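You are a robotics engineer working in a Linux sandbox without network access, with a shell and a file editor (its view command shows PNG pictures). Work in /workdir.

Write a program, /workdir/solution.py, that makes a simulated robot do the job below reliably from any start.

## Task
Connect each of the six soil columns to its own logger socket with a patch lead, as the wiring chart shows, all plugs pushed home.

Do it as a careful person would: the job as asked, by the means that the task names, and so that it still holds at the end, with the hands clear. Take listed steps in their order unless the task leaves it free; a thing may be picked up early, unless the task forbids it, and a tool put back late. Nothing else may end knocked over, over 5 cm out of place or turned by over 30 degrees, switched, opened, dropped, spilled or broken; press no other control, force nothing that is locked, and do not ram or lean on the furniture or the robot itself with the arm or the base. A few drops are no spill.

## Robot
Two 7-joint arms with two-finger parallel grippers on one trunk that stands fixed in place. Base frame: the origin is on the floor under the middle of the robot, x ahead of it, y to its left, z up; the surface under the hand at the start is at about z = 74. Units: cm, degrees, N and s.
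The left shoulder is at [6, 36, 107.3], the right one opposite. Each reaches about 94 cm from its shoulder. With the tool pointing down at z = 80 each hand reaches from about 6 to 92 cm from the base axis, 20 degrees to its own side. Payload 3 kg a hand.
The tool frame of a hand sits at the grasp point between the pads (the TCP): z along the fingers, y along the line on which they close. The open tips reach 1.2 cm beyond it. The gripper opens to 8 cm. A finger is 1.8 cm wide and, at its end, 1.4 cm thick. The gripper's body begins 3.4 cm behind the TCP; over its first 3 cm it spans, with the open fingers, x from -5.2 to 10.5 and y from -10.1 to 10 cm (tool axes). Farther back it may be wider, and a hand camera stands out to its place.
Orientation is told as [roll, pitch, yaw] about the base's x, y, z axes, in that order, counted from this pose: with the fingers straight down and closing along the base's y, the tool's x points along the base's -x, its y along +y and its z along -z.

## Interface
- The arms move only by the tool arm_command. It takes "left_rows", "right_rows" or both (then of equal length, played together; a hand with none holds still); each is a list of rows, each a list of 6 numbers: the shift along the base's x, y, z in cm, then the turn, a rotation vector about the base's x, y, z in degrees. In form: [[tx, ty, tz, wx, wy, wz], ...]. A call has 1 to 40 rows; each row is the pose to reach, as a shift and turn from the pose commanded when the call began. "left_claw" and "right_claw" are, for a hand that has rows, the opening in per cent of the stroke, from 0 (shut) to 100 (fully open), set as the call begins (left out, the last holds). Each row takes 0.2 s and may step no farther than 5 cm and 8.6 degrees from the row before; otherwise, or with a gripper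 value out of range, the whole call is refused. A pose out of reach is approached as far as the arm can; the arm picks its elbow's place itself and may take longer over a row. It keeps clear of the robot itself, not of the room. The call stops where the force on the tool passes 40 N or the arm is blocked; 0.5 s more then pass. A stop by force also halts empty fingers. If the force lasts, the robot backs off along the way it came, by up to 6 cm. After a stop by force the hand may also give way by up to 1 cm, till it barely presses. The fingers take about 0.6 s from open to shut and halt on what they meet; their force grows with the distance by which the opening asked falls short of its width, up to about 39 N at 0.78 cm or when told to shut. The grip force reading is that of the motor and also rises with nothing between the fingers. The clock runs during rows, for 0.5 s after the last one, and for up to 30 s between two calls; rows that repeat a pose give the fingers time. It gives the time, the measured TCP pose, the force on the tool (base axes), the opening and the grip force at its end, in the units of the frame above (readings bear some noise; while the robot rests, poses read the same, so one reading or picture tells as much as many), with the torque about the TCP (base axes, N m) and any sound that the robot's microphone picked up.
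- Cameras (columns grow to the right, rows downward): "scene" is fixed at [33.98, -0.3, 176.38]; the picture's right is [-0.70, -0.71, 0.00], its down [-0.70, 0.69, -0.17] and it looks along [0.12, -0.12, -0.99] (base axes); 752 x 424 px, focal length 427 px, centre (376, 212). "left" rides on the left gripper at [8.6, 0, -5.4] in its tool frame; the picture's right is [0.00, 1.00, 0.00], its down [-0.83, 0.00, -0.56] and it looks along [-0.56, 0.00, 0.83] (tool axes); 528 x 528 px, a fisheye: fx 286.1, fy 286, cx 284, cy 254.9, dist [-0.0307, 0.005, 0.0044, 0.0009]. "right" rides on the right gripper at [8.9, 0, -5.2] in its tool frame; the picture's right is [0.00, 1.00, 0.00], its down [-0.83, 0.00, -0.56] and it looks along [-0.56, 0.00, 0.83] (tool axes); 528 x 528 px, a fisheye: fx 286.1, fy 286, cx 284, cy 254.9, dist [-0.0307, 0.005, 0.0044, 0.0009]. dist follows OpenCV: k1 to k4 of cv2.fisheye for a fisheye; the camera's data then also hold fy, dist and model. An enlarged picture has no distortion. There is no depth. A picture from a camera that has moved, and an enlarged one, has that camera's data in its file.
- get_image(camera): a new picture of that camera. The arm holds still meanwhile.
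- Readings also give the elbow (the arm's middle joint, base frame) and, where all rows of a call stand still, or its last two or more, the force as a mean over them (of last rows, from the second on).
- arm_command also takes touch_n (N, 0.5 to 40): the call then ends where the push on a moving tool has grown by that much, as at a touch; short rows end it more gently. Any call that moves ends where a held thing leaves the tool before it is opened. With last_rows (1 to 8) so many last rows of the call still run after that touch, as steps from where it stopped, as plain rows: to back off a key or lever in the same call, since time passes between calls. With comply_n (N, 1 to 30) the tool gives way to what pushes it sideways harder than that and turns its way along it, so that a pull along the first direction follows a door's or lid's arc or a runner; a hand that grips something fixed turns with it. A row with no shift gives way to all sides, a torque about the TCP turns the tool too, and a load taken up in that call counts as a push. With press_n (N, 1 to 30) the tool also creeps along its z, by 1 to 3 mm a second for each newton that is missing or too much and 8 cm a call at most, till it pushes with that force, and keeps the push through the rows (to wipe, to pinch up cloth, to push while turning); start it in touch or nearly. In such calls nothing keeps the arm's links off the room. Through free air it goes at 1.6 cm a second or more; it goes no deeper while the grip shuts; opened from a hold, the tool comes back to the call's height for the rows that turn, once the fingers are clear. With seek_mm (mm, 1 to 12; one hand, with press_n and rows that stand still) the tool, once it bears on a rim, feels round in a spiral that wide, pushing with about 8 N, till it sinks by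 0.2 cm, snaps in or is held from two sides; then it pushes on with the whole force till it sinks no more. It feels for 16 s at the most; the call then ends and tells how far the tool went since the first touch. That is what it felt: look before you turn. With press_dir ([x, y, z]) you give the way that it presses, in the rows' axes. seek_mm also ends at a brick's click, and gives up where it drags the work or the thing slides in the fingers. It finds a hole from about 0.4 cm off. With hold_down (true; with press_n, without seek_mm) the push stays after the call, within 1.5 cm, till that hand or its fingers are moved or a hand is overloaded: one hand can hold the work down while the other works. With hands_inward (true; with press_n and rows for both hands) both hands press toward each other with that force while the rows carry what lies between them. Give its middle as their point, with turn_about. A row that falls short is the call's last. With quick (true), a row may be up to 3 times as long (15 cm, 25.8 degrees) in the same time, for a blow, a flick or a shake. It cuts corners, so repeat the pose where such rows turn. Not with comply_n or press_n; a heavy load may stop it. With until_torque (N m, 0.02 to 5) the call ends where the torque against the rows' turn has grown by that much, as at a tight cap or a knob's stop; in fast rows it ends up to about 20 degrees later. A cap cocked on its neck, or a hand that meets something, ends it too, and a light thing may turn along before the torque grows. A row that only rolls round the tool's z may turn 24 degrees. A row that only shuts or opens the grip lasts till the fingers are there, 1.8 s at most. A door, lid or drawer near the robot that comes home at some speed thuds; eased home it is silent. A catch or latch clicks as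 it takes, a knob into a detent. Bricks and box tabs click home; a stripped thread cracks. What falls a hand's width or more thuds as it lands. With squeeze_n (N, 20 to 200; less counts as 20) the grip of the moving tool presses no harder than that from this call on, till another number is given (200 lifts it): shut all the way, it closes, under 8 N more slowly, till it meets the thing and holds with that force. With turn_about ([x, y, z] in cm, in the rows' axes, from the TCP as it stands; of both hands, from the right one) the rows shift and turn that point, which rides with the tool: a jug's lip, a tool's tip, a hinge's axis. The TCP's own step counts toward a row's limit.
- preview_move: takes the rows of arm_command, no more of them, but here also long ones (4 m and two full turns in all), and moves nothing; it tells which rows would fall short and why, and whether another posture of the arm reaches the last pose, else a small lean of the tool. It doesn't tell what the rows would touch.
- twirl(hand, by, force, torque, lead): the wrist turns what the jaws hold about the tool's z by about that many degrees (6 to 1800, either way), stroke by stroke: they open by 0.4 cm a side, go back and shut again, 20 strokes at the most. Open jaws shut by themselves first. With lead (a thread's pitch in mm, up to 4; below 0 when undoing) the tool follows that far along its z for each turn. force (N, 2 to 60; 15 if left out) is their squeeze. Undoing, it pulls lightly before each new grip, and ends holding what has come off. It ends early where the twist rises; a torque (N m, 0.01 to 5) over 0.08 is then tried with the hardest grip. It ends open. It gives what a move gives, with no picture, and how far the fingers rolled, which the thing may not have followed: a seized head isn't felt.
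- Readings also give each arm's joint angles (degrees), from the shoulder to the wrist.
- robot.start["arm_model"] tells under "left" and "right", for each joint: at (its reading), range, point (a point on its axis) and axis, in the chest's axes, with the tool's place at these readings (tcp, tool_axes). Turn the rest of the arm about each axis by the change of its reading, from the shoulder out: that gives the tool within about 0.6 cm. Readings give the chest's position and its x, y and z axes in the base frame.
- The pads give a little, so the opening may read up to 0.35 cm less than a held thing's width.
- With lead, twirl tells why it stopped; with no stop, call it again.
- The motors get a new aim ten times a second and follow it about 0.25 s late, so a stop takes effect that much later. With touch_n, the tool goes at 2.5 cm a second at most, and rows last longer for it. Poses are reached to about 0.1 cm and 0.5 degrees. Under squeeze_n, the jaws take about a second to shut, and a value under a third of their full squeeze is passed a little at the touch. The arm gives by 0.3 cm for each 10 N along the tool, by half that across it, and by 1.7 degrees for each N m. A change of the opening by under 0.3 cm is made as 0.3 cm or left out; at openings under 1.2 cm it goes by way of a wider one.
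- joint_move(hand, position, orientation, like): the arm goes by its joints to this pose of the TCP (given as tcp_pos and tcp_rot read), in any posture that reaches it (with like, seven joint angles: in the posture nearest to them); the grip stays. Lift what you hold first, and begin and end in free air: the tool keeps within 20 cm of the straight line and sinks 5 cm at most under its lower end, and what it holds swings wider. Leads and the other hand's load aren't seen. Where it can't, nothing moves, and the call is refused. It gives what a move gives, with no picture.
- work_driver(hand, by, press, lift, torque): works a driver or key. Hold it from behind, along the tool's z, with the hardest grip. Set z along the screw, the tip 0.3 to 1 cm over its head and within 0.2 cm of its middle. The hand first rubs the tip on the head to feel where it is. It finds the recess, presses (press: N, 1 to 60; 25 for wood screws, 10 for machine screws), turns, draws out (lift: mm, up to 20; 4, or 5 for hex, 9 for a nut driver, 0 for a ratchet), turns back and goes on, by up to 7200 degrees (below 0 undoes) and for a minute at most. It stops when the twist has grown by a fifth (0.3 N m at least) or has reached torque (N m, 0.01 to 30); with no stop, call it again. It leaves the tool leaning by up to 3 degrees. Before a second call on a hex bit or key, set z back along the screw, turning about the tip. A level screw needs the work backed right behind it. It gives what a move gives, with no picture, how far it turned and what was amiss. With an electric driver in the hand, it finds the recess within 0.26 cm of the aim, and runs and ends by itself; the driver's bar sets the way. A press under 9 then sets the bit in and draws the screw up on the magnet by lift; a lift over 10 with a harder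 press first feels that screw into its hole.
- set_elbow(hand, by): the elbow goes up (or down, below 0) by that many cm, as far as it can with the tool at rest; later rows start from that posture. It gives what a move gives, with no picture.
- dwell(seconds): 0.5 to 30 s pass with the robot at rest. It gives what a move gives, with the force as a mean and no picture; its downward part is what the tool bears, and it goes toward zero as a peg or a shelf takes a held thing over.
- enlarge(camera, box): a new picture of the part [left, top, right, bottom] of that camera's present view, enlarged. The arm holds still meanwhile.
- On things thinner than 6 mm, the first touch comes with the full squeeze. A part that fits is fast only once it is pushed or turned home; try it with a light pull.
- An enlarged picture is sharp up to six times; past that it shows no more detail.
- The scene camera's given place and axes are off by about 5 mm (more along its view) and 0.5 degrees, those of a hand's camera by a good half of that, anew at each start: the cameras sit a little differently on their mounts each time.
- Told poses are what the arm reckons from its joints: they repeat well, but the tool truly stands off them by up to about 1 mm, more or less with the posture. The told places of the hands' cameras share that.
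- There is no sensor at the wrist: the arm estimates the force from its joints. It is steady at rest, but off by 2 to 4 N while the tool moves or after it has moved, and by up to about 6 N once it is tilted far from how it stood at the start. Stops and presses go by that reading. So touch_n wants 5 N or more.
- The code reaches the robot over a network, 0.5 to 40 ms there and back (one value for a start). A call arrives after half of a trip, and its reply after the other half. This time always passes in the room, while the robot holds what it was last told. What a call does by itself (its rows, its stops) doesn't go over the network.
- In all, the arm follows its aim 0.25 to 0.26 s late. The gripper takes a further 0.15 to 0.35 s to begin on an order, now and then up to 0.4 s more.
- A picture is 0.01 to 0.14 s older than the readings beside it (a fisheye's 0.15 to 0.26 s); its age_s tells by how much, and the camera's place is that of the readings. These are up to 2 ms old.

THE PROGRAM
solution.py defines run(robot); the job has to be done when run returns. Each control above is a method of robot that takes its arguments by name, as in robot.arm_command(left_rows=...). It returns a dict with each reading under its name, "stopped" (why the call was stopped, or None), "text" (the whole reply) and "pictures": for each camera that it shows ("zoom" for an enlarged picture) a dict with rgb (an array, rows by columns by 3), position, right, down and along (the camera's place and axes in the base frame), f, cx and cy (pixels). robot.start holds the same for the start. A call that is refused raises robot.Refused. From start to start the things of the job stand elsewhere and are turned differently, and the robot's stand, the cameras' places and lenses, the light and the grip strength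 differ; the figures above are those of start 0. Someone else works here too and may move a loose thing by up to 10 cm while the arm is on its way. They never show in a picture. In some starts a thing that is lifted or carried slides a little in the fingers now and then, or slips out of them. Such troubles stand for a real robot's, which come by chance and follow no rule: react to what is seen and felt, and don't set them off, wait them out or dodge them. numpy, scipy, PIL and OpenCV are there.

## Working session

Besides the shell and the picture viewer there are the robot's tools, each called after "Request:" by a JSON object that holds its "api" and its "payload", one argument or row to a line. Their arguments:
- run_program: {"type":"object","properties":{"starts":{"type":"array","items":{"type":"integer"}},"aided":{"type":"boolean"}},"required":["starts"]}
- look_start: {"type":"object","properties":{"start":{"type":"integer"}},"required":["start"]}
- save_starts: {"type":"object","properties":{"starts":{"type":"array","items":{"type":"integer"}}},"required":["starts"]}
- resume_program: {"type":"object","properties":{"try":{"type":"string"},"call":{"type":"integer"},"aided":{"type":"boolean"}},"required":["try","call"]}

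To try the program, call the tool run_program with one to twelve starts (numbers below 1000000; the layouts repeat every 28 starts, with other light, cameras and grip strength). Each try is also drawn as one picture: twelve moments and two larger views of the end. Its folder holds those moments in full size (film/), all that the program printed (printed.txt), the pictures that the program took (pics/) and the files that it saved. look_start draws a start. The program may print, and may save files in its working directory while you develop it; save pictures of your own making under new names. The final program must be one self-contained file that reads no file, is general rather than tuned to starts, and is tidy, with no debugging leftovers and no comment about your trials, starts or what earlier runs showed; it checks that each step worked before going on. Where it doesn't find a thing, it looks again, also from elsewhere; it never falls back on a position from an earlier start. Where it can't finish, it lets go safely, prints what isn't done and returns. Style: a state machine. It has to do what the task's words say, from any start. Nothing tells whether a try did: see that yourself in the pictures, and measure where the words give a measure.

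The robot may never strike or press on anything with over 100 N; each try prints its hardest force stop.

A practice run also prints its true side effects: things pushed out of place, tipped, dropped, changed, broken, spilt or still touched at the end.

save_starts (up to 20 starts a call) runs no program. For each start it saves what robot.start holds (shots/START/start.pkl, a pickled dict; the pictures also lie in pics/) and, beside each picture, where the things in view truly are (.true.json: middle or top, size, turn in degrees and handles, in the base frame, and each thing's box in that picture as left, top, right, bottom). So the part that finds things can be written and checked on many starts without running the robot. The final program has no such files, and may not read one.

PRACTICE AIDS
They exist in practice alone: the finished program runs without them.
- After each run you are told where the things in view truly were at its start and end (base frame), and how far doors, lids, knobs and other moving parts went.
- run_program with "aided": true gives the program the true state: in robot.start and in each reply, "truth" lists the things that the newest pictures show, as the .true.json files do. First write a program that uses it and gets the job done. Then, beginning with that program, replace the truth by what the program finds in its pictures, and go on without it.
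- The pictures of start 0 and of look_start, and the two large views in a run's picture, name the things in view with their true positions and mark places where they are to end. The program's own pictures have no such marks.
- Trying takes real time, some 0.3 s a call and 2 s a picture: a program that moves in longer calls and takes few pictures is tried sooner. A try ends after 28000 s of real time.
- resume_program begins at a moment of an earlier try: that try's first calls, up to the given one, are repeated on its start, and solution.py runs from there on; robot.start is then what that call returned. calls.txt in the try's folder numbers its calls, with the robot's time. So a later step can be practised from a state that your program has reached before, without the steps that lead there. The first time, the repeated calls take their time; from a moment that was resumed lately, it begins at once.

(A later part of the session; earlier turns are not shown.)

```bash
cd /workdir && wc -l src/*.py && cat src/a_base.py
```

```text
  329 src/a_base.py
  178 src/b_rig.py
  182 src/c_map.py
  512 src/d_job.py
 1201 total
"""Wire six soil columns to a logger with patch leads, as the wiring chart shows.

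Lengths are in cm, angles in degrees. The rig frame has its origin on the bench under the
middle of the logger's face, u into the rig, v to the left and w up.
"""
from collections import Counter, namedtuple
from itertools import product

import cv2
import numpy as np
from scipy import ndimage
from scipy.optimize import least_squares, linear_sum_assignment, minimize
from scipy.sparse.csgraph import dijkstra
from scipy.spatial import cKDTree
from scipy.spatial.transform import Rotation

BENCH_Z = 74.0
UP = np.array([0.0, 0.0, 1.0])

# The rig: logger sockets 1 to 6, then the columns' sockets from left to right.
SOCKET_V = np.array([9.25, 5.55, 1.85, -1.85, -5.55, -9.25, 35.0, 26.5, 18.0, -18.0, -26.5, -35.0])
SOCKET_W = 4.5
LOGGER_SOCKETS, COLUMN_SOCKETS = range(6), range(6, 12)
LOGGER_DEPTH, LOGGER_HALF_WIDTH, LOGGER_HEIGHT = 9.0, 12.0, 9.0
COLUMN_U, COLUMN_RADIUS, COLUMN_HEIGHT, SOIL_HEIGHT = 5.7, 3.3, 16.5, 14.25
SWATCH_U, SWATCH_W, SWATCH_PITCH, CHART_LEAN = 17.7, 10.85, 6.4, 30.0

# A plug, measured from the middle of its square body.
BODY_HALF_LENGTH, BODY_HALF_WIDTH, PIN_LENGTH, BOOT_LENGTH = 1.3, 0.6, 1.4, 1.0
SEATED_U = -0.97  # where that middle stands when the plug is home
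LEAD_LENGTH = 51.0
LEAD_HUES = {"red": 358.0, "orange": 26.0, "yellow": 52.0, "green": 135.0, "blue": 226.0, "purple": 268.0}
GREY_TINT = 0.2 * np.exp(1j * np.radians(215.0))

# The hand.
FINGER_HALF_WIDTH, FINGER_THICKNESS, FINGER_REACH, FULL_GAP = 0.9, 1.4, 1.18, 8.0
SIDE = {"left": 1, "right": -1}
SHOULDER = np.array([6.0, 36.0, 107.3])
WRIST_BACK, WRIST_OFFSET, ARM_LENGTH, OUT_OF_REACH = 20.7, 8.8, 69.5, 200.0
NATURAL_POSTURE = [0.0, 10.0, 0.0, 115.0, 0.0, 65.0, 0.0]
PARK = np.array([40.0, 50.0, 108.0])
CRUISE_Z = BENCH_Z + 18.0
GRIP_TILT, GRIP_BACK = 22.0, 0.95  # so held, a plug goes home before the hand meets the rig
OPEN_GAP = 2.3
GUARD_N, PUSH_N = 10.0, 29.0

Pose = namedtuple("Pose", "xyz yaw tilt")
Plug = namedtuple("Plug", "xyz yaw score")
Spot = namedtuple("Spot", "xyz yaw plain")


class Setback(Exception):
    """A step did not work out; the job goes on from a fresh look at the bench."""


def heard(reply, sound):
    return any(line.startswith("heard") and sound in line for line in reply["text"].splitlines())


def heading(yaw):
    return np.array([np.cos(np.radians(yaw)), np.sin(np.radians(yaw)), 0.0])


def direction(yaw, pitch):
    return np.cos(np.radians(pitch)) * heading(yaw) + np.sin(np.radians(pitch)) * UP


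def bearing(vector):
    return np.degrees(np.arctan2(vector[1], vector[0]))


def wrap(angle):
    return (angle + 180.0) % 360.0 - 180.0


def tool_axes(yaw, tilt, roll=0.0):
    """Tool axes (columns) with the fingers tilted from straight down toward the heading."""
    return Rotation.from_euler("xyz", [roll, -tilt, yaw], degrees=True).as_matrix() * [-1.0, 1.0, -1.0]


def tip_drop(tilt):
    """How far the lowest edge of the fingertips lies under the TCP."""
    return FINGER_REACH * np.cos(np.radians(tilt)) + FINGER_HALF_WIDTH * abs(np.sin(np.radians(tilt)))


class View:
    """A picture with its camera model."""

    def __init__(self, picture, shift=0.0):
        self.rgb = picture["rgb"].astype(np.float32)
        self.position = np.array(picture["position"], float) + shift
        left, _, right = np.linalg.svd(np.array([picture["right"], picture["down"], picture["along"]], float).T)
        self.axes = left @ right
        self.focal = np.array([picture["f"], picture.get("fy", picture["f"])])
        self.centre = np.array([picture["cx"], picture["cy"]])
        self.dist = np.array(picture["dist"]) if picture.get("model") == "fisheye" else None

    def project(self, points):
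        local = (np.asarray(points, float) - self.position) @ self.axes
        if self.dist is None:
            return self.centre + self.focal * local[..., :2] / np.maximum(local[..., 2:], 1e-3)
        radius = np.hypot(local[..., 0], local[..., 1]) + 1e-9
        angle = np.arctan2(radius, local[..., 2])
        bent = angle * np.polyval(np.r_[self.dist[::-1], 1.0], angle ** 2)
        return self.centre + self.focal * local[..., :2] * (bent / radius)[..., None]

    def colours(self, points):
        return sample(self.rgb, self.project(points))


def sample(image, pixels):
    """Interpolated image values at a two-dimensional array of pixel positions; zero outside."""
    pixels = np.clip(pixels, -1e4, 1e4).astype(np.float32)
    return cv2.remap(image, pixels[..., 0], pixels[..., 1], cv2.INTER_LINEAR)


def grid(origin, row_axis, row_span, column_axis, column_span, cell):
    """Points of a plane patch, as an array of rows by columns."""
    rows = np.arange(row_span[0], row_span[1] + cell / 2, cell)
    columns = np.arange(column_span[0], column_span[1] + cell / 2, cell)
    return origin + rows[:, None, None] * row_axis + columns[None, :, None] * column_axis


class Hand:
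    """One arm: moves in terms of position, heading and tilt, and takes calibrated pictures."""

    def __init__(self, robot, name):
        self.robot, self.name, self.side = robot, name, SIDE[name]
        self.shoulder = SHOULDER * [1, self.side, 1]
        self.mount_error = np.zeros(3)
        self.white = None
        self.shut = self.heard_pop = False
        self.yaw = 0.0
        self.read(robot.start)

    def read(self, reply):
        roll, pitch, yaw = reply[self.name + "_tcp_rot"]
        self.xyz = np.array(reply[self.name + "_tcp_pos"], float)
        self.axes = tool_axes(yaw, -pitch, roll)
        self.yaw += wrap(yaw - self.yaw)
        self.tilt = -pitch
        self.gap = reply[self.name + "_finger_gap"]
        self.force = np.array(reply[self.name + "_ft_force"], float)
        self.joints = reply[self.name + "_joint angles"]
        self.stopped = bool(reply["stopped"])
        self.heard_pop |= heard(reply, "pop")

    @property
    def pose(self):
        return Pose(self.xyz, self.yaw, self.tilt)

    def twist(self, pose):
        """How far the heading of a pose lies from the middle of the wrist's range."""
        return wrap(pose.yaw - bearing(pose.xyz - self.shoulder) + 45.0 * self.side)

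    def unwound(self, pose):
        """The same pose with its heading inside the range that the wrist can turn through."""
        middle = bearing(pose.xyz - self.shoulder) - 45.0 * self.side
        return pose._replace(yaw=middle + self.twist(pose))

    def strain(self, *poses):
        """How awkward the worst of these poses is: the arm's extension, plus penalties."""
        def strain_at(pose):
            along = direction(pose.yaw, pose.tilt - 90.0)
            arm = pose.xyz - WRIST_BACK * along - self.shoulder
            extension = np.hypot(arm @ along, np.linalg.norm(arm - (arm @ along) * along) - WRIST_OFFSET)
            twist = self.twist(pose) * self.side
            folded = twist > 0.0 and pose.tilt > 5.0 and np.linalg.norm((pose.xyz - self.shoulder)[:2]) < 46.0
            return max(extension, 50.0) + 0.3 * max(abs(twist) - 110.0, 0.0) + 25.0 * folded + OUT_OF_REACH * (extension > ARM_LENGTH)

        return max(map(strain_at, poses))

    def rows_to(self, poses):
        return [[*map(float, pose.xyz - self.xyz),
                 *map(float, Rotation.from_matrix(tool_axes(pose.yaw, pose.tilt) @ self.axes.T).as_rotvec(degrees=True))]
                for pose in poses]

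    def path(self, waypoints, step, turn):
        poses, last = [], self.pose
        for goal in waypoints:
            angle = np.hypot(goal.yaw - last.yaw, goal.tilt - last.tilt)
            count = int(np.ceil(max(np.linalg.norm(goal.xyz - last.xyz) / step, angle / turn, 1e-6)))
            poses += [Pose(*(a + (b - a) * (k + 1) / count for a, b in zip(last, goal))) for k in range(count)]
            last = goal
        return poses

    def command(self, rows, gap=None, **options):
        options[self.name + "_rows"] = rows
        if gap is not None:
            self.shut = gap == 0.0
            options[self.name + "_claw"] = float(np.clip(100.0 * gap / FULL_GAP, 0.0, 100.0))
        reply = self.robot.arm_command(**options)
        self.read(reply)
        return reply

    def move(self, *waypoints, step=4.0, turn=7.5, gap=None, **options):
        """Pass through the waypoints and come to rest; tell whether the last one was reached."""
        poses = self.path(waypoints, step, turn)
        poses += poses[-1:] * 2
        while poses:
            count = 1
            while count < min(len(poses), 40) and abs(poses[count].yaw - self.yaw) < 140.0:
                count += 1
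            if self.command(self.rows_to(poses[:count]), gap, **options)["stopped"]:
                return False
            if np.linalg.norm(self.xyz - poses[count - 1].xyz) > 0.8:
                return False
            poses = poses[count:]
        return abs(self.yaw - waypoints[-1].yaw) < 3.0

    def go(self, *waypoints, **options):
        if not self.move(*waypoints, **options):
            raise Setback(f"the {self.name} hand did not get to {np.round(waypoints[-1].xyz, 1)}")

    def travel(self, goal, gap=None):
        """Go to a pose with nothing in the hand, by way of a height that clears the columns."""
        height = max(CRUISE_Z, min(self.xyz[2], goal.xyz[2]))
        start, end = (pose._replace(xyz=np.r_[pose.xyz[:2], max(pose.xyz[2], height)]) for pose in (self.pose, goal))
        if np.linalg.norm((goal.xyz - self.xyz)[:2]) < 3.0 and abs(goal.yaw - self.yaw) < 20.0:
            return self.move(goal, gap=gap)
        return self.move(start, end, goal, gap=gap)

    def straighten(self, pose):
        """Go by the joints to a pose high over the bench, which puts a wandering elbow back."""
        self.read(self.robot.joint_move(hand=self.name, position=pose.xyz.tolist(), like=NATURAL_POSTURE,
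                                        orientation=[0.0, -float(pose.tilt), float(wrap(pose.yaw))]))
        self.yaw = wrap(self.yaw)

    def retire(self, pose):
        """Travel to a pose high over the bench and end there in the arm's natural posture."""
        arrived = np.linalg.norm(pose.xyz - self.xyz) < 0.5 and abs(pose.yaw - self.yaw) < 3.0 or self.travel(pose)
        if not arrived and self.stopped:
            raise Setback(f"something holds the {self.name} hand back")
        if not arrived or max(abs(self.joints[2]), abs(self.joints[4])) > 40.0:
            self.straighten(pose)

    def park(self):
        self.retire(Pose(PARK * [1, self.side, 1], 0.0, 0.0))

    def shifted(self, shift):
        return Pose(self.xyz + shift, self.yaw, self.tilt)

    def set_gap(self, gap):
        self.command([[0.0] * 6] * 6, gap)

    def look(self, box=None):
        if box is None:
            picture = self.robot.get_image(camera=self.name)["pictures"][self.name]
        else:
            picture = self.robot.enlarge(camera=self.name, box=[int(round(b)) for b in box])["pictures"]["zoom"]
        return View(picture, self.axes @ self.mount_error)

    def pixel_of(self, point):
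        """Where a point would show in this hand's plain picture now."""
        start = self.robot.start
        roll, pitch, yaw = start[self.name + "_tcp_rot"]
        local = (point - self.xyz) @ self.axes - self.mount_error
        return View(start["pictures"][self.name]).project(
            start[self.name + "_tcp_pos"] + tool_axes(yaw, -pitch, roll) @ local)

    def look_closely(self, point, half_size):
        """An enlarged picture round a point, half_size pixels of the plain picture to each side."""
        size = self.robot.start["pictures"][self.name]["rgb"].shape[0]
        middle = np.clip(self.pixel_of(point), half_size, size - half_size)
        return self.look(np.r_[middle - half_size, middle + half_size])


def fit_outline(view, image, outline, start, spread, reaches):
    """Fit a model's outline to the places where the image falls off most steeply outward.

    outline(params) gives points on the model's edges and their outward normals in the picture.
    Returns the parameters and the share of the points that lie on an edge.
    """
    params = np.array(start, float)
    for reach in reaches:
        place, normals = outline(params)
        offsets = np.arange(-reach - 3.0, reach + 3.01, 0.5)
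        pixels = view.project(place(params))
        profiles = sample(image, pixels[:, None] + offsets[None, :, None] * normals[:, None])
        fall = -ndimage.gaussian_filter1d(profiles, 2.5, axis=1, order=1, mode="nearest")[:, 6:-6]
        offsets = offsets[6:-6]
        best = np.argmax(fall * (1.0 - 0.3 * (offsets / reach) ** 2), axis=1)
        strength = np.maximum(fall[np.arange(len(best)), best], 0.0)
        weights = np.clip(strength / (0.5 * np.median(strength) + 1e-9), 0.0, 1.0)
        targets = pixels + offsets[best, None] * normals

        def misfit(values):
            return np.sum((view.project(place(values)) - targets) * normals, axis=1)

        params = least_squares(lambda values: np.r_[weights * misfit(values), (values - start) / spread],
                               params, loss="cauchy", f_scale=max(1.0, reach / 6.0)).x
    return params, float(np.mean((np.abs(misfit(params)) < 2.0) & (weights > 0.5)))


def pad_outline(gap):
    """Points (tool frame) on the edges of the black pads as the hand's camera sees them, and outward steps."""
    points, steps = [], []
    for side in (-1.0, 1.0):
        for first, last, outward in (((0.88, 0.1, 0.87), (0.88, 0.75, 0.87), (0.0, 0.0, 1.0)),
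                                     ((-0.88, -0.01, 0.7), (-0.88, -0.01, -0.45), (0.0, -1.0, 0.0)),
                                     ((-0.88, 0.1, -0.6), (-0.88, 0.7, -0.6), (0.0, 0.0, -1.0))):
            edge = (np.linspace(first, last, 12) + [0.0, gap / 2, 0.0]) * [1.0, side, 1.0]
            points.append(edge)
            steps.append(np.tile(np.multiply(outward, [1.0, side, 1.0]), (len(edge), 1)))
    return np.vstack(points), np.vstack(steps)


def measure_mount(hand):
    """Find how far the camera sits off its told place from where it sees the open pads."""
    centre = hand.pixel_of(hand.xyz)
    view = hand.look(np.r_[centre - [160, 100], centre + [160, 80]])
    points, steps = pad_outline(hand.gap)

    def place(error):
        return hand.xyz + (points - error) @ hand.axes.T

    def outline(error):
        normals = view.project(place(error) + 0.05 * steps @ hand.axes.T) - view.project(place(error))
        return place, normals / np.linalg.norm(normals, axis=1, keepdims=True)

    darkness = -view.rgb.mean(axis=2)
    smooth = cv2.GaussianBlur(np.log(8.0 - darkness), (0, 0), 1.5)
    span = np.arange(-0.9, 0.91, 0.075)
    trials = np.stack(np.meshgrid(span, span, span), axis=-1).reshape(-1, 1, 3)
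    pixels, normals = view.project(place(trials)), outline(np.zeros(3))[1]
    contrast = np.clip(sample(smooth, pixels + 3 * normals) - sample(smooth, pixels - 3 * normals), -0.8, 0.8)
    rough = trials[np.argmax(contrast.sum(axis=1)), 0]
    error, share = fit_outline(view, darkness, outline, rough, np.full(3, 1.0), (5.0, 3.0))
    return hand.mount_error + error, share
```

```bash
cd /workdir && cat src/c_map.py
```

```text
def lead_masks(relative, blur):
    """For each lead, the pixels of its colour in an image given relative to the bench's colour.

    Tints between the bench's beige and plain grey count as no colour; glare and blur only add those.
    A blurred edge, up to blur pixels wide, is cut at half its height.
    """
    hue, saturation, value = cv2.split(cv2.cvtColor(relative.astype(np.float32), cv2.COLOR_RGB2HSV))
    tint = saturation * np.exp(1j * np.radians(hue))
    vividness = np.abs(tint - GREY_TINT * np.clip((tint / GREY_TINT).real, -0.3, 1.3))
    gaps = np.abs(wrap(np.angle(tint - GREY_TINT / 2, deg=True)[..., None] - np.array(list(LEAD_HUES.values()))))
    chroma = (vividness * value).astype(np.float32)
    least = np.maximum(0.05, 0.45 * cv2.dilate(chroma, np.ones((2 * blur + 1,) * 2)))
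    coloured = (vividness > 0.13) & (chroma > least) & (gaps.min(axis=-1) < 35.0)
    return {colour: coloured & (gaps.argmin(axis=-1) == k) for k, colour in enumerate(LEAD_HUES)}


class BenchMap:
    """A picture laid flat on the bench in front of the rig, sorted into leads and bare bench."""

    def __init__(self, view, rig, white, u_span, v_span, cell, height=BODY_HALF_WIDTH):
        self.view, self.rig, self.cell = view, rig, cell
        self.corner = np.array([u_span[0], v_span[0]])
        self.points = grid(rig.point(0, 0, height), rig.inward, u_span, rig.leftward, v_span, cell)
        relative = cv2.GaussianBlur(view.colours(self.points), (0, 0), 0.04 / cell) / white
        value = relative.max(axis=2)
        self.seen = ndimage.binary_erosion(value > 0.02, iterations=2, border_value=1)
        small = cv2.resize(value, None, fx=cell / 0.4, fy=cell / 0.4, interpolation=cv2.INTER_AREA)
        level = cv2.resize(ndimage.median_filter(small, 13), value.shape[::-1])
        wide = cv2.getStructuringElement(cv2.MORPH_ELLIPSE, (int(2.8 / cell),) * 2)
        self.leads = {colour: mask & self.seen & (cv2.dilate(cv2.erode(mask.astype(np.uint8), wide), wide, iterations=2) == 0)
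                      for colour, mask in lead_masks(relative, round(0.3 / cell)).items()}
        self.coloured = np.any(list(self.leads.values()), axis=0)
        self.dark = self.seen & (value < 0.4 * level) & (value - relative.min(axis=2) < 0.12)
        self.coloured &= ~self.dark
        self.bodies = ndimage.binary_opening(self.coloured, np.ones((round(0.8 / cell),) * 2))

    def cell_of(self, points):
        """Map positions (column, row) at which the camera shows these points."""
        camera = self.view.position
        share = (self.points[0, 0, 2] - camera[2]) / (points[..., 2:] - camera[2])
        return ((self.rig.local(camera + share * (points - camera))[..., :2] - self.corner) / self.cell)[..., ::-1]

    def stamp(self, image, points, value, origin=0.0):
        """Fill the outline of a convex thing as it shows in the map."""
        corners = np.round((self.cell_of(points) - origin) * 16).astype(np.int32)
        cv2.fillConvexPoly(image, cv2.convexHull(corners), value, shift=4)

    def plugs(self, colour):
        """The plugs of this colour that lie in the map, best match first."""
        own = self.leads[colour] & ~self.dark
        depth = ndimage.distance_transform_edt(cv2.morphologyEx(own.astype(np.uint8), cv2.MORPH_CLOSE, np.ones((3, 3))))
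        hidden = ndimage.binary_dilation(self.others(colour), iterations=round(0.15 / self.cell)) & ~own
        found = []
        for _ in range(8):
            index = np.unravel_index(np.argmax(depth), depth.shape)
            if depth[index] * self.cell < 0.33:
                break
            depth[np.linalg.norm(self.points - self.points[index], axis=2) < 1.6] = 0.0
            found.append(self.match_plug(own, hidden, index))
        best = []
        for plug in sorted(found, key=lambda plug: -plug.score):
            if plug.score > 0.3 and all(np.linalg.norm(plug.xyz - other.xyz) > 1.1 for other in best):
                best.append(plug)
        return best

    def match_plug(self, own, hidden, index):
        """The best fit of a plug's body and dark boot near a cell; other leads may hide parts of it."""
        half, slack = int(2.9 / self.cell), int(1.3 / self.cell)
        size = half + slack
        layers = [np.where(own, 1.0, np.where(hidden, 0.5, -1.0)),
                  np.where(self.dark, 1.0, np.where(hidden, 0.4, -0.5)),
                  own * 1.0]
        layers = [np.pad(layer, size)[index[0]:index[0] + 2 * size + 1, index[1]:index[1] + 2 * size + 1]
                  .astype(np.float32) for layer in layers]
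        middle, origin = self.points[index], np.array(index[::-1]) - half

        def trial(yaw):
            body, boot, halo = np.zeros((3, 2 * half + 1, 2 * half + 1), np.float32)
            self.stamp(halo, box_corners(middle, yaw, (-1.7, 1.8), 1.05, 0.6), 1.0, origin)
            self.stamp(boot, box_corners(middle, yaw, (-2.2, -1.35), 0.22, 0.22), 1.0, origin)
            self.stamp(body, box_corners(middle, yaw, (-1.28, 1.28), 0.56, 0.56), 1.0, origin)
            body, boot, halo = body * (1 - boot), boot * (1 - body), halo * (1 - body) * (1 - boot)
            scores = sum(weight * cv2.matchTemplate(layer, kernel, cv2.TM_CCORR) / max(kernel.sum(), 1.0)
                         for weight, layer, kernel in zip((0.75, 0.25, -0.5), layers, (body, boot, halo)))
            row, column = np.unravel_index(np.argmax(scores), scores.shape)
            shift = ((row - slack) * self.rig.inward + (column - slack) * self.rig.leftward) * self.cell
            return Plug(middle + shift, wrap(yaw), float(scores[row, column]))

        rough = max(map(trial, np.arange(0.0, 360.0, 10.0)), key=lambda plug: plug.score)
        return max(map(trial, rough.yaw + np.arange(-8.0, 8.1, 1.0)), key=lambda plug: plug.score)

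    def patch(self, middle, yaw, along, half_width, half_height=0.0):
        """The cells in which a box shows."""
        image = np.zeros(self.seen.shape, np.uint8)
        self.stamp(image, box_corners(middle, yaw, along, half_width, half_height), 1)
        return image > 0

    def area(self, mask):
        return np.count_nonzero(mask) * self.cell ** 2

    def others(self, colour):
        """The cells that show other leads, less thin fringes of mixed colour."""
        kernel = np.ones((round(0.25 / self.cell),) * 2)
        return ndimage.binary_opening(self.coloured & ~self.leads[colour], kernel)

    def cable(self, colour, plugs):
        """Spots along a lead's cable; at a plain one it runs single and fairly straight."""
        own = self.leads[colour] & ~self.dark
        for plug in plugs:
            own = own & ~self.patch(plug.xyz, plug.yaw, (-1.7, 1.7), 0.85, 0.6)
        points = self.points[own]
        tree, spots = cKDTree(points), []
        for point in points[np.unique(np.round(points / 0.6), axis=0, return_index=True)[1]]:
            near = points[tree.query_ball_point(point, 1.3)]
            if len(near) * self.cell ** 2 > 0.25:
                spreads, axes = np.linalg.eigh(np.cov(near.T))
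                middle = near.mean(axis=0) + axes[:, 2] * (axes[:, 2] @ (point - near.mean(axis=0)))
                spots.append(Spot(middle, bearing(axes[:, 2]), spreads[1] < 0.07 and spreads[2] > 0.35))
        return spots


def lengths_along(spots, start):
    """Length of cable from a point to each spot, bridging the gaps where other cables cross it."""
    points = np.array([spot.xyz for spot in spots])
    steps = points[:, None] - points[None]
    lengths = np.linalg.norm(steps, axis=2) + 1e-6
    aligned = np.abs(np.einsum("ijk,ik->ij", steps, [heading(spot.yaw) for spot in spots])) > 0.8 * lengths
    links = np.where((lengths < 1.1) | (aligned & aligned.T & (lengths < 4.0)), lengths, lengths ** 2 + 30.0)
    offsets = np.linalg.norm(points - start, axis=1)
    return offsets.min() + dijkstra(links, indices=np.argmin(offsets))


def box_corners(middle, yaw, along, half_width, half_height):
    return np.array([middle + a * heading(yaw) + b * heading(yaw + 90.0) + c * UP
                     for a in along for b in (-half_width, half_width) for c in (-half_height, half_height)])


def ring(middle, axis, radius):
    side = np.cross(UP, axis)
    side /= np.linalg.norm(side)
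    turns = np.radians(np.arange(0, 360, 30))[:, None]
    return middle + radius * (np.cos(turns) * side + np.sin(turns) * np.cross(axis, side))


def fit_plug(view, white, colour, middle, yaw):
    """Shift along, rise and pitch of a plug seen from behind, against its expected middle, and the match."""
    relative = cv2.GaussianBlur(cv2.resize(view.rgb, None, fx=0.5, fy=0.5, interpolation=cv2.INTER_AREA), (0, 0), 1.0) / white
    own, brightness, side = lead_masks(relative, 0)[colour], relative.max(axis=2), heading(yaw + 90.0)
    slack = np.array([0.8, 0.9, 30.0])
    left, right = np.sort(view.project(middle + np.outer([-0.75, 0.75], side))[:, 0] / 2).astype(int)
    edged = own[:, max(left, 0):right].sum(axis=1, keepdims=True) >= 2
    on_body = np.where(own, 1.0, np.where(brightness < 0.2, 0.0, -1.0))
    on_top = np.where(edged, 0.7, -0.7) * np.ones(own.shape)  # glare whitens the top face but not its edges
    on_boot = np.where(~own & (brightness < 0.45), 1.0, -1.0)

    def match(params):
        centre, axis = middle + params[0] * heading(yaw) + params[1] * UP, direction(yaw, params[2])
        body = np.array([centre + 1.25 * a * axis + 0.57 * (b * side + c * np.cross(axis, side))
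                         for c in (-1, 1) for a in (-1, 1) for b in (-1, 1)])
        tail = centre - (BODY_HALF_LENGTH + BOOT_LENGTH) * axis
        boot = np.vstack([ring(centre - BODY_HALF_LENGTH * axis, axis, 0.42), ring(tail, axis, 0.28)])
        cable = np.vstack([ring(tail, axis, 0.2), ring(tail - 2.0 * axis, axis, 0.2)])
        parts = ((body[4:], on_top), (body[[0, 1, 4, 5]], on_body), (boot, on_boot), (cable, 0.3 * on_body))
        drawn = np.zeros(own.shape, np.uint8)
        for label, (points, _) in enumerate(parts, 1):
            corners = np.round((view.project(points) - 0.5) * 8).astype(np.int32)
            cv2.fillConvexPoly(drawn, cv2.convexHull(corners), label, shift=4)
        return sum(gain[drawn == label].sum() for label, (_, gain) in enumerate(parts, 1)), np.count_nonzero(drawn) + 1.0

    def merit(params):
        return match(params)[0] / nominal_area - 0.03 * np.sum((params / slack) ** 2)

    nominal_area = match(np.zeros(3))[1]
    trials = np.stack(np.meshgrid([0.0], np.linspace(-1, 1, 13), np.linspace(-1, 1, 11)), axis=-1).reshape(-1, 3) * slack
    best = max(trials, key=merit)
    for size in (0.25, 0.1):
        best = minimize(lambda params: -merit(params), best, method="Nelder-Mead",
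                        options={"initial_simplex": best + np.vstack([np.zeros(3), np.diag(slack) * size]), "maxfev": 120}).x
    gain, area = match(best)
    return best, gain / area
```

```bash
cd /workdir && cat src/d_job.py | head -290
```

```text
def grip_pose(plug, lift=0.15):
    """The hand's pose that takes a plug with the fingertips that far over its underside."""
    rise = tip_drop(GRIP_TILT) + lift - BODY_HALF_WIDTH
    return Pose(plug.xyz - GRIP_BACK * heading(plug.yaw) + rise * UP, plug.yaw, GRIP_TILT)


def cable_gap(skew):
    """The opening that fits over a cable which runs at this angle to the fingers' faces."""
    return 1.4 + 2.0 * FINGER_HALF_WIDTH * np.tan(np.radians(abs(skew)))


def finger_room(bench, plug):
    """The cells that the open fingers sweep beside a plug."""
    return (bench.patch(plug.xyz - 0.3 * UP, plug.yaw, (-1.6, 0.6), OPEN_GAP / 2 + FINGER_THICKNESS + 0.1)
            & ~bench.patch(plug.xyz, plug.yaw, (-2.4, 1.6), 0.8, 0.6))


def is_covered(bench, colour, plug):
    """Whether another lead lies over the plug, or some other plug lies where a finger has to go."""
    over = bench.others(colour) & bench.patch(plug.xyz, plug.yaw, (-1.4, 2.2), 0.45, 0.6)
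    return bench.area(over) > 0.25 or bench.area(bench.bodies & finger_room(bench, plug)) > 0.4


class Job:
    """The state machine: each state does one step and returns the next state, or None at the end."""

    MAX_STEPS, MAX_SETBACKS_PER_TURN, MAX_RESEATS = 320, 6, 3

    def __init__(self, robot):
        self.robot = robot
        self.hands = [Hand(robot, name) for name in SIDE]
        self.hand = self.hands[0]
        self.rig = None
        self.chart = {}  # column's socket -> logger socket
        self.wiring = {}  # lead's colour -> its two sockets, in working order
        self.plugged = {}  # socket -> colour of the plug that sits in it
        self.proud = {}  # socket -> how far its plug stands short of home
        self.home_marks = {}  # socket -> the hand that saw its plug home, and where
        self.reseats = Counter()
        self.last_seen = {}  # lead's colour -> where along the bench it lay
        self.colour = self.socket = self.plug = self.bench = None
        self.snapped = False
        self.misses = Counter()  # hand -> its failed picks since the plug was last moved
        self.bad_spots = []
        self.setbacks = 0

    def run(self):
        state = self.calibrate
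        for _ in range(self.MAX_STEPS):
            try:
                state = state()
            except (Setback, self.robot.Refused) as trouble:
                print(f"Setback: {trouble}")
                state = self.recover if self.wiring else None
            if state is None:
                break
        self.finish()

    # Getting to know the rig

    def calibrate(self):
        for hand in self.hands:
            for shift in ([0, 0, 0], [-12, 0, 3], [0, 10 * hand.side, 0], [-8, 0, -8]):
                hand.move(hand.shifted(shift), gap=FULL_GAP)
                error, share = measure_mount(hand)
                if share > 0.55:
                    hand.mount_error = error
                    break
        return self.find_rig

    def find_rig(self):
        for ahead, aside in ((None, None), (58.0, 20.0), (66.0, 32.0), (48.0, 20.0)):
            for hand in self.hands if ahead else ():
                hand.travel(Pose(np.array([ahead, aside * hand.side, 110.0]), 0.0, 0.0))
            self.rig = find_logger([hand.look() for hand in self.hands])
            if self.rig:
                return self.measure_rig
        raise Setback("the logger is not to be seen")

    def measure_rig(self):
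        for u, w, places in ((-11.0, 10.0, (6.0, 24.0)), (-9.0, 8.0, (3.0, 15.0, 28.0)), (-13.0, 12.0, (9.0, 20.0, 31.0))):
            views = [self.view_from(hand, self.rig.pose(u, v * hand.side, w, tilt=15.0))
                     for hand in self.hands for v in places]
            rig = fit_rig(views, self.rig)
            if rig:
                self.rig = rig
                return self.read_chart
        raise Setback("the sockets are not to be seen")

    def read_chart(self):
        """Match each column's soil to a swatch on the chart, until two clear readings agree."""
        readings = Counter()
        for u, v, w in ((-4.0, 12.0, 31.0), (-3.0, 18.0, 34.0), (-5.0, 8.0, 28.0), (-2.0, 14.0, 36.0)):
            views = {hand.side: self.view_from(hand, self.rig.pose(u, v * hand.side, w, tilt=15.0))
                     for hand in self.hands[::-1]}
            soils = [soil_colour(views[np.sign(SOCKET_V[index])], self.rig, index) for index in COLUMN_SOCKETS]
            for view in views.values():
                order, misfit, margin = match_soils(soils, read_swatches(view, self.rig))
                if misfit < 0.16 and margin > 0.08:
                    readings[order] += 1
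            for order, count in readings.most_common(1):
                if count >= 2:
                    self.chart = dict(zip(COLUMN_SOCKETS, order))
                    return self.plan_wiring
        raise Setback("the wiring chart cannot be read")

    def plan_wiring(self):
        """Give each lead a column on its own side. Leads near the rig go first, and so do the
        connections that stay out of the middle, where the other plugs lie."""
        points = {colour: np.zeros((0, 3)) for colour in LEAD_HUES}
        for v in (16.0, 30.0, 5.0):
            for hand in self.hands:
                bench = self.overview(v * hand.side, hand)
                for colour in points:
                    points[colour] = max(points[colour], self.rig.local(bench.points[bench.leads[colour]]), key=len)
            if all(len(found) * bench.cell ** 2 > 5.0 for found in points.values()):
                break
        middles = {colour: np.median(found, axis=0) for colour, found in points.items() if len(found)}
        self.last_seen = {colour: 0.7 * middle[1] for colour, middle in middles.items()}
        leads = sorted(middles, key=lambda colour: -middles[colour][1])
        plan = []
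        for side, group in ((1, leads[:3]), (-1, leads[3:])):
            columns = sorted((index for index in COLUMN_SOCKETS if SOCKET_V[index] * side > 0),
                             key=lambda index: -side * SOCKET_V[self.chart[index]])
            plan += enumerate(zip(sorted(group, key=lambda colour: -middles[colour][0]), columns))
        self.wiring = {colour: (self.chart[column], column) for _, (colour, column) in sorted(plan)}
        return self.choose_lead

    # Connecting a lead

    def choose_lead(self):
        if any(hand.heard_pop for hand in self.hands):
            self.inspect(self.plugged)
        for index in self.proud:
            if self.reseats[index] < self.MAX_RESEATS:
                self.colour, self.socket = self.plugged[index], index
                return self.reseat
        if self.setbacks >= self.MAX_SETBACKS_PER_TURN:
            self.wiring[self.colour] = self.wiring.pop(self.colour)
            self.start_afresh()
        for colour in self.wiring:
            if self.open_sockets(colour):
                self.colour, self.socket = colour, self.open_sockets(colour)[0]
                return self.survey
        return self.check_all

    def survey(self):
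        """Find the lead's loose plugs and decide whether one can be taken where it lies."""
        wanted, sightings = len(self.open_sockets(self.colour)), []
        for shift in (0.0, -15.0, 15.0):
            bench = self.overview(np.clip(self.last_seen[self.colour] + shift, -32.0, 32.0))
            plugs = self.loose_plugs(bench)[:wanted]
            sightings.append((bench, plugs))
            if len(plugs) == wanted and plugs[-1].score > 0.45:
                break
        self.bench, plugs = max(sightings, key=lambda sighting: sum(plug.score for plug in sighting[1]))
        if plugs:
            self.last_seen[self.colour] = np.mean([self.rig.local(plug.xyz)[1] for plug in plugs])
        else:
            self.inspect({self.socket: self.colour})
            if self.socket in self.plugged:
                return self.choose_lead
        plugs.sort(key=lambda plug: -self.rig.local(plug.xyz)[0])
        cramped = [plug for plug in plugs if not self.has_room(grip_pose(plug), 0.7)]
        free = [plug for plug in plugs if not is_covered(self.bench, self.colour, plug)
                and self.hand_for(grip_pose(plug), self.home_pose(self.socket))]
        if free and not cramped and sum(self.misses.values()) < 2:
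            self.plug = free[0]
            return self.pick
        self.plug = (cramped or plugs or [None])[0]
        return self.haul

    def pick(self):
        plug = self.plug
        hand = self.use(self.hand_for(grip_pose(plug), self.home_pose(self.socket)))
        self.misses[hand] += 1
        for _ in range(3):
            if not hand.travel(hand.unwound(Pose(plug.xyz + 8.0 * UP, plug.yaw, GRIP_TILT)), OPEN_GAP):
                raise Setback(f"the {self.colour} plug is out of the {hand.name} hand's reach")
            bench = self.close_map(plug.xyz)
            found = [other for other in self.loose_plugs(bench) if np.linalg.norm(other.xyz - plug.xyz) < 2.5]
            if not found or found[0].score < 0.4:
                raise Setback(f"the {self.colour} plug is no longer where it was seen")
            turned, plug = abs(wrap(found[0].yaw - plug.yaw)), found[0]
            if turned < 20.0:
                break
        cluttered = bench.area(bench.coloured & finger_room(bench, plug)) > 0.1
        grip = grip_pose(plug, 0.48 if cluttered else 0.15)._replace(yaw=hand.yaw + wrap(plug.yaw - hand.yaw))
        if not self.has_room(grip, 0.2):
            raise Setback(f"there is no room for the hand at the {self.colour} plug")
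        self.grasp(grip, "plug", (0.95, 1.3))
        return self.carry

    def carry(self):
        """Bring the plug before its socket. A lead's second plug first goes on past its column,
        which draws the slack aside, away from the plugs that still lie on the bench."""
        hand, rig, goal = self.hand, self.rig, SOCKET_V[self.socket]
        u, v, _ = rig.local(hand.xyz)
        hand.go(hand.shifted(4.0 * UP), Pose(rig.point(min(u, -12.0), v, 11.0), hand.yaw, GRIP_TILT),
                rig.pose(-11.0, goal, 11.0, tilt=GRIP_TILT), touch_n=GUARD_N)
        if self.socket in COLUMN_SOCKETS and self.tethers() and len(self.plugged) < len(SOCKET_V) - 1:
            aside = np.clip(SOCKET_V[self.tethers()[0]] + 38.0 * np.sign(goal), -46.0, 46.0)
            if abs(aside) > abs(goal):
                hand.move(rig.pose(-10.0, aside, 11.0, tilt=GRIP_TILT), touch_n=GUARD_N)
        hand.go(rig.pose(-7.5, goal, 9.5, tilt=GRIP_TILT), touch_n=GUARD_N)
        return self.insert

    def insert(self):
        """See how the plug sits in the fingers, level it, and feel its pin into the hole."""
        hand, rig, hole = self.hand, self.rig, self.rig.socket(self.socket)
        offset = GRIP_BACK * rig.inward - (tip_drop(GRIP_TILT) + 0.25 - BODY_HALF_WIDTH) * UP
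        tilt = GRIP_TILT
        for _ in range(4):
            hand.go(Pose(hole - 5.0 * rig.inward - offset, rig.yaw, tilt), step=2.0, touch_n=GUARD_N)
            view = hand.look_closely(hand.xyz + offset, 55)
            (along, rise, pitch), match = fit_plug(view, hand.white, self.colour, hand.xyz + offset, hand.yaw)
            if match < 0.25 or hand.gap < 0.9:
                raise Setback(f"the {self.colour} plug does not sit in the fingers")
            offset = offset + along * rig.inward + rise * UP
            correction = np.clip(tilt - pitch, 16.0, 34.0) - tilt if abs(pitch) > 4.0 else 0.0
            if abs(pitch + correction) > 7.0:
                raise Setback(f"the {self.colour} plug has turned in the fingers")
            if abs(correction) > 1.0:
                tilt += correction
                offset = Rotation.from_rotvec(-correction * rig.leftward, degrees=True).apply(offset)
                continue
            to_tip = offset + (BODY_HALF_LENGTH + PIN_LENGTH) * direction(rig.yaw, pitch)
            hand.go(Pose(hole - 0.7 * rig.inward - to_tip, rig.yaw, tilt), step=1.0, touch_n=GUARD_N)
            reply = hand.command([[0.0] * 6] * 5, press_n=PUSH_N, press_dir=rig.inward.tolist(), seek_mm=6)
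            self.snapped = heard(reply, "snap")
            if self.snapped or rig.local(hand.xyz + to_tip)[0] > 0.5:
                return self.push_home
        raise Setback(f"the {self.colour} plug does not go in")

    def push_home(self):
        """Push on in short steps until the plug has snapped in and bears on its seat, or until the
        arm's force limit stops it; then ease off."""
        hand, step = self.hand, 0.08 * self.rig.inward
        aim = hand.xyz
        for count in (8, 7, 4, 4, 4):
            reply = hand.command([[*(step * (k + 1)).tolist(), 0.0, 0.0, 0.0] for k in range(count)])
            aim = aim + step * count
            self.snapped |= heard(reply, "snap")
            if hand.stopped:
                return self.release
            if self.snapped and hand.force @ self.rig.inward < -10.0:
                break
        hand.command([[*(hand.xyz + step - aim).tolist(), 0.0, 0.0, 0.0]] * 3)
        return self.release

    def release(self):
        self.plugged[self.socket] = self.colour
        self.let_go()
        self.inspect({self.socket: self.colour}, known_home=self.snapped)
        if self.socket not in self.plugged:
            raise Setback(f"the {self.colour} plug did not stay in its socket")
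        self.start_afresh()
        return self.choose_lead

    def reseat(self):
        """Take hold again of a plug that stands short of home."""
        self.reseats[self.socket] += 1
        self.snapped = False
        grip = self.home_pose(self.socket, self.proud[self.socket])
        hand = self.use(self.hand_for(grip) or self.hand)
        if not hand.travel(grip._replace(xyz=grip.xyz + 6.0 * UP), OPEN_GAP):
            raise Setback(f"the {self.colour} plug is out of the {hand.name} hand's reach")
        self.grasp(grip, "plug", (0.95, 1.3))
        return self.push_home

    def haul(self):
        """Take the lead by its cable and lay the awkward plug down where the hand can get at it."""
        self.setbacks += 0.5
        hand, grip, gap, length = self.choose_cable_grip()
        self.bad_spots.append(grip.xyz)
        self.use(hand)
        start, end = self.choose_laying(grip, length)
        if not hand.travel(grip._replace(xyz=grip.xyz + 8.0 * UP), gap):
            raise Setback(f"the {self.colour} cable is out of the {hand.name} hand's reach")
        bench = self.close_map(grip.xyz, height=0.2)
        offsets = [(spot.xyz - grip.xyz) * [1, 1, 0] for spot in bench.cable(self.colour, [])]
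        nearest = min(offsets, key=np.linalg.norm, default=None)
        if nearest is None or np.linalg.norm(nearest) > 1.5:
            raise Setback(f"the {self.colour} cable is no longer where it was seen")
        self.grasp(grip._replace(xyz=grip.xyz + nearest), "cable", (0.1, 0.6))
        u, v, _ = self.rig.local(hand.xyz)
        hand.go(hand.shifted(4.0 * UP), Pose(self.rig.point(min(u, -12.0), v, 8.0), grip.yaw, grip.tilt), start,
                touch_n=GUARD_N)
```

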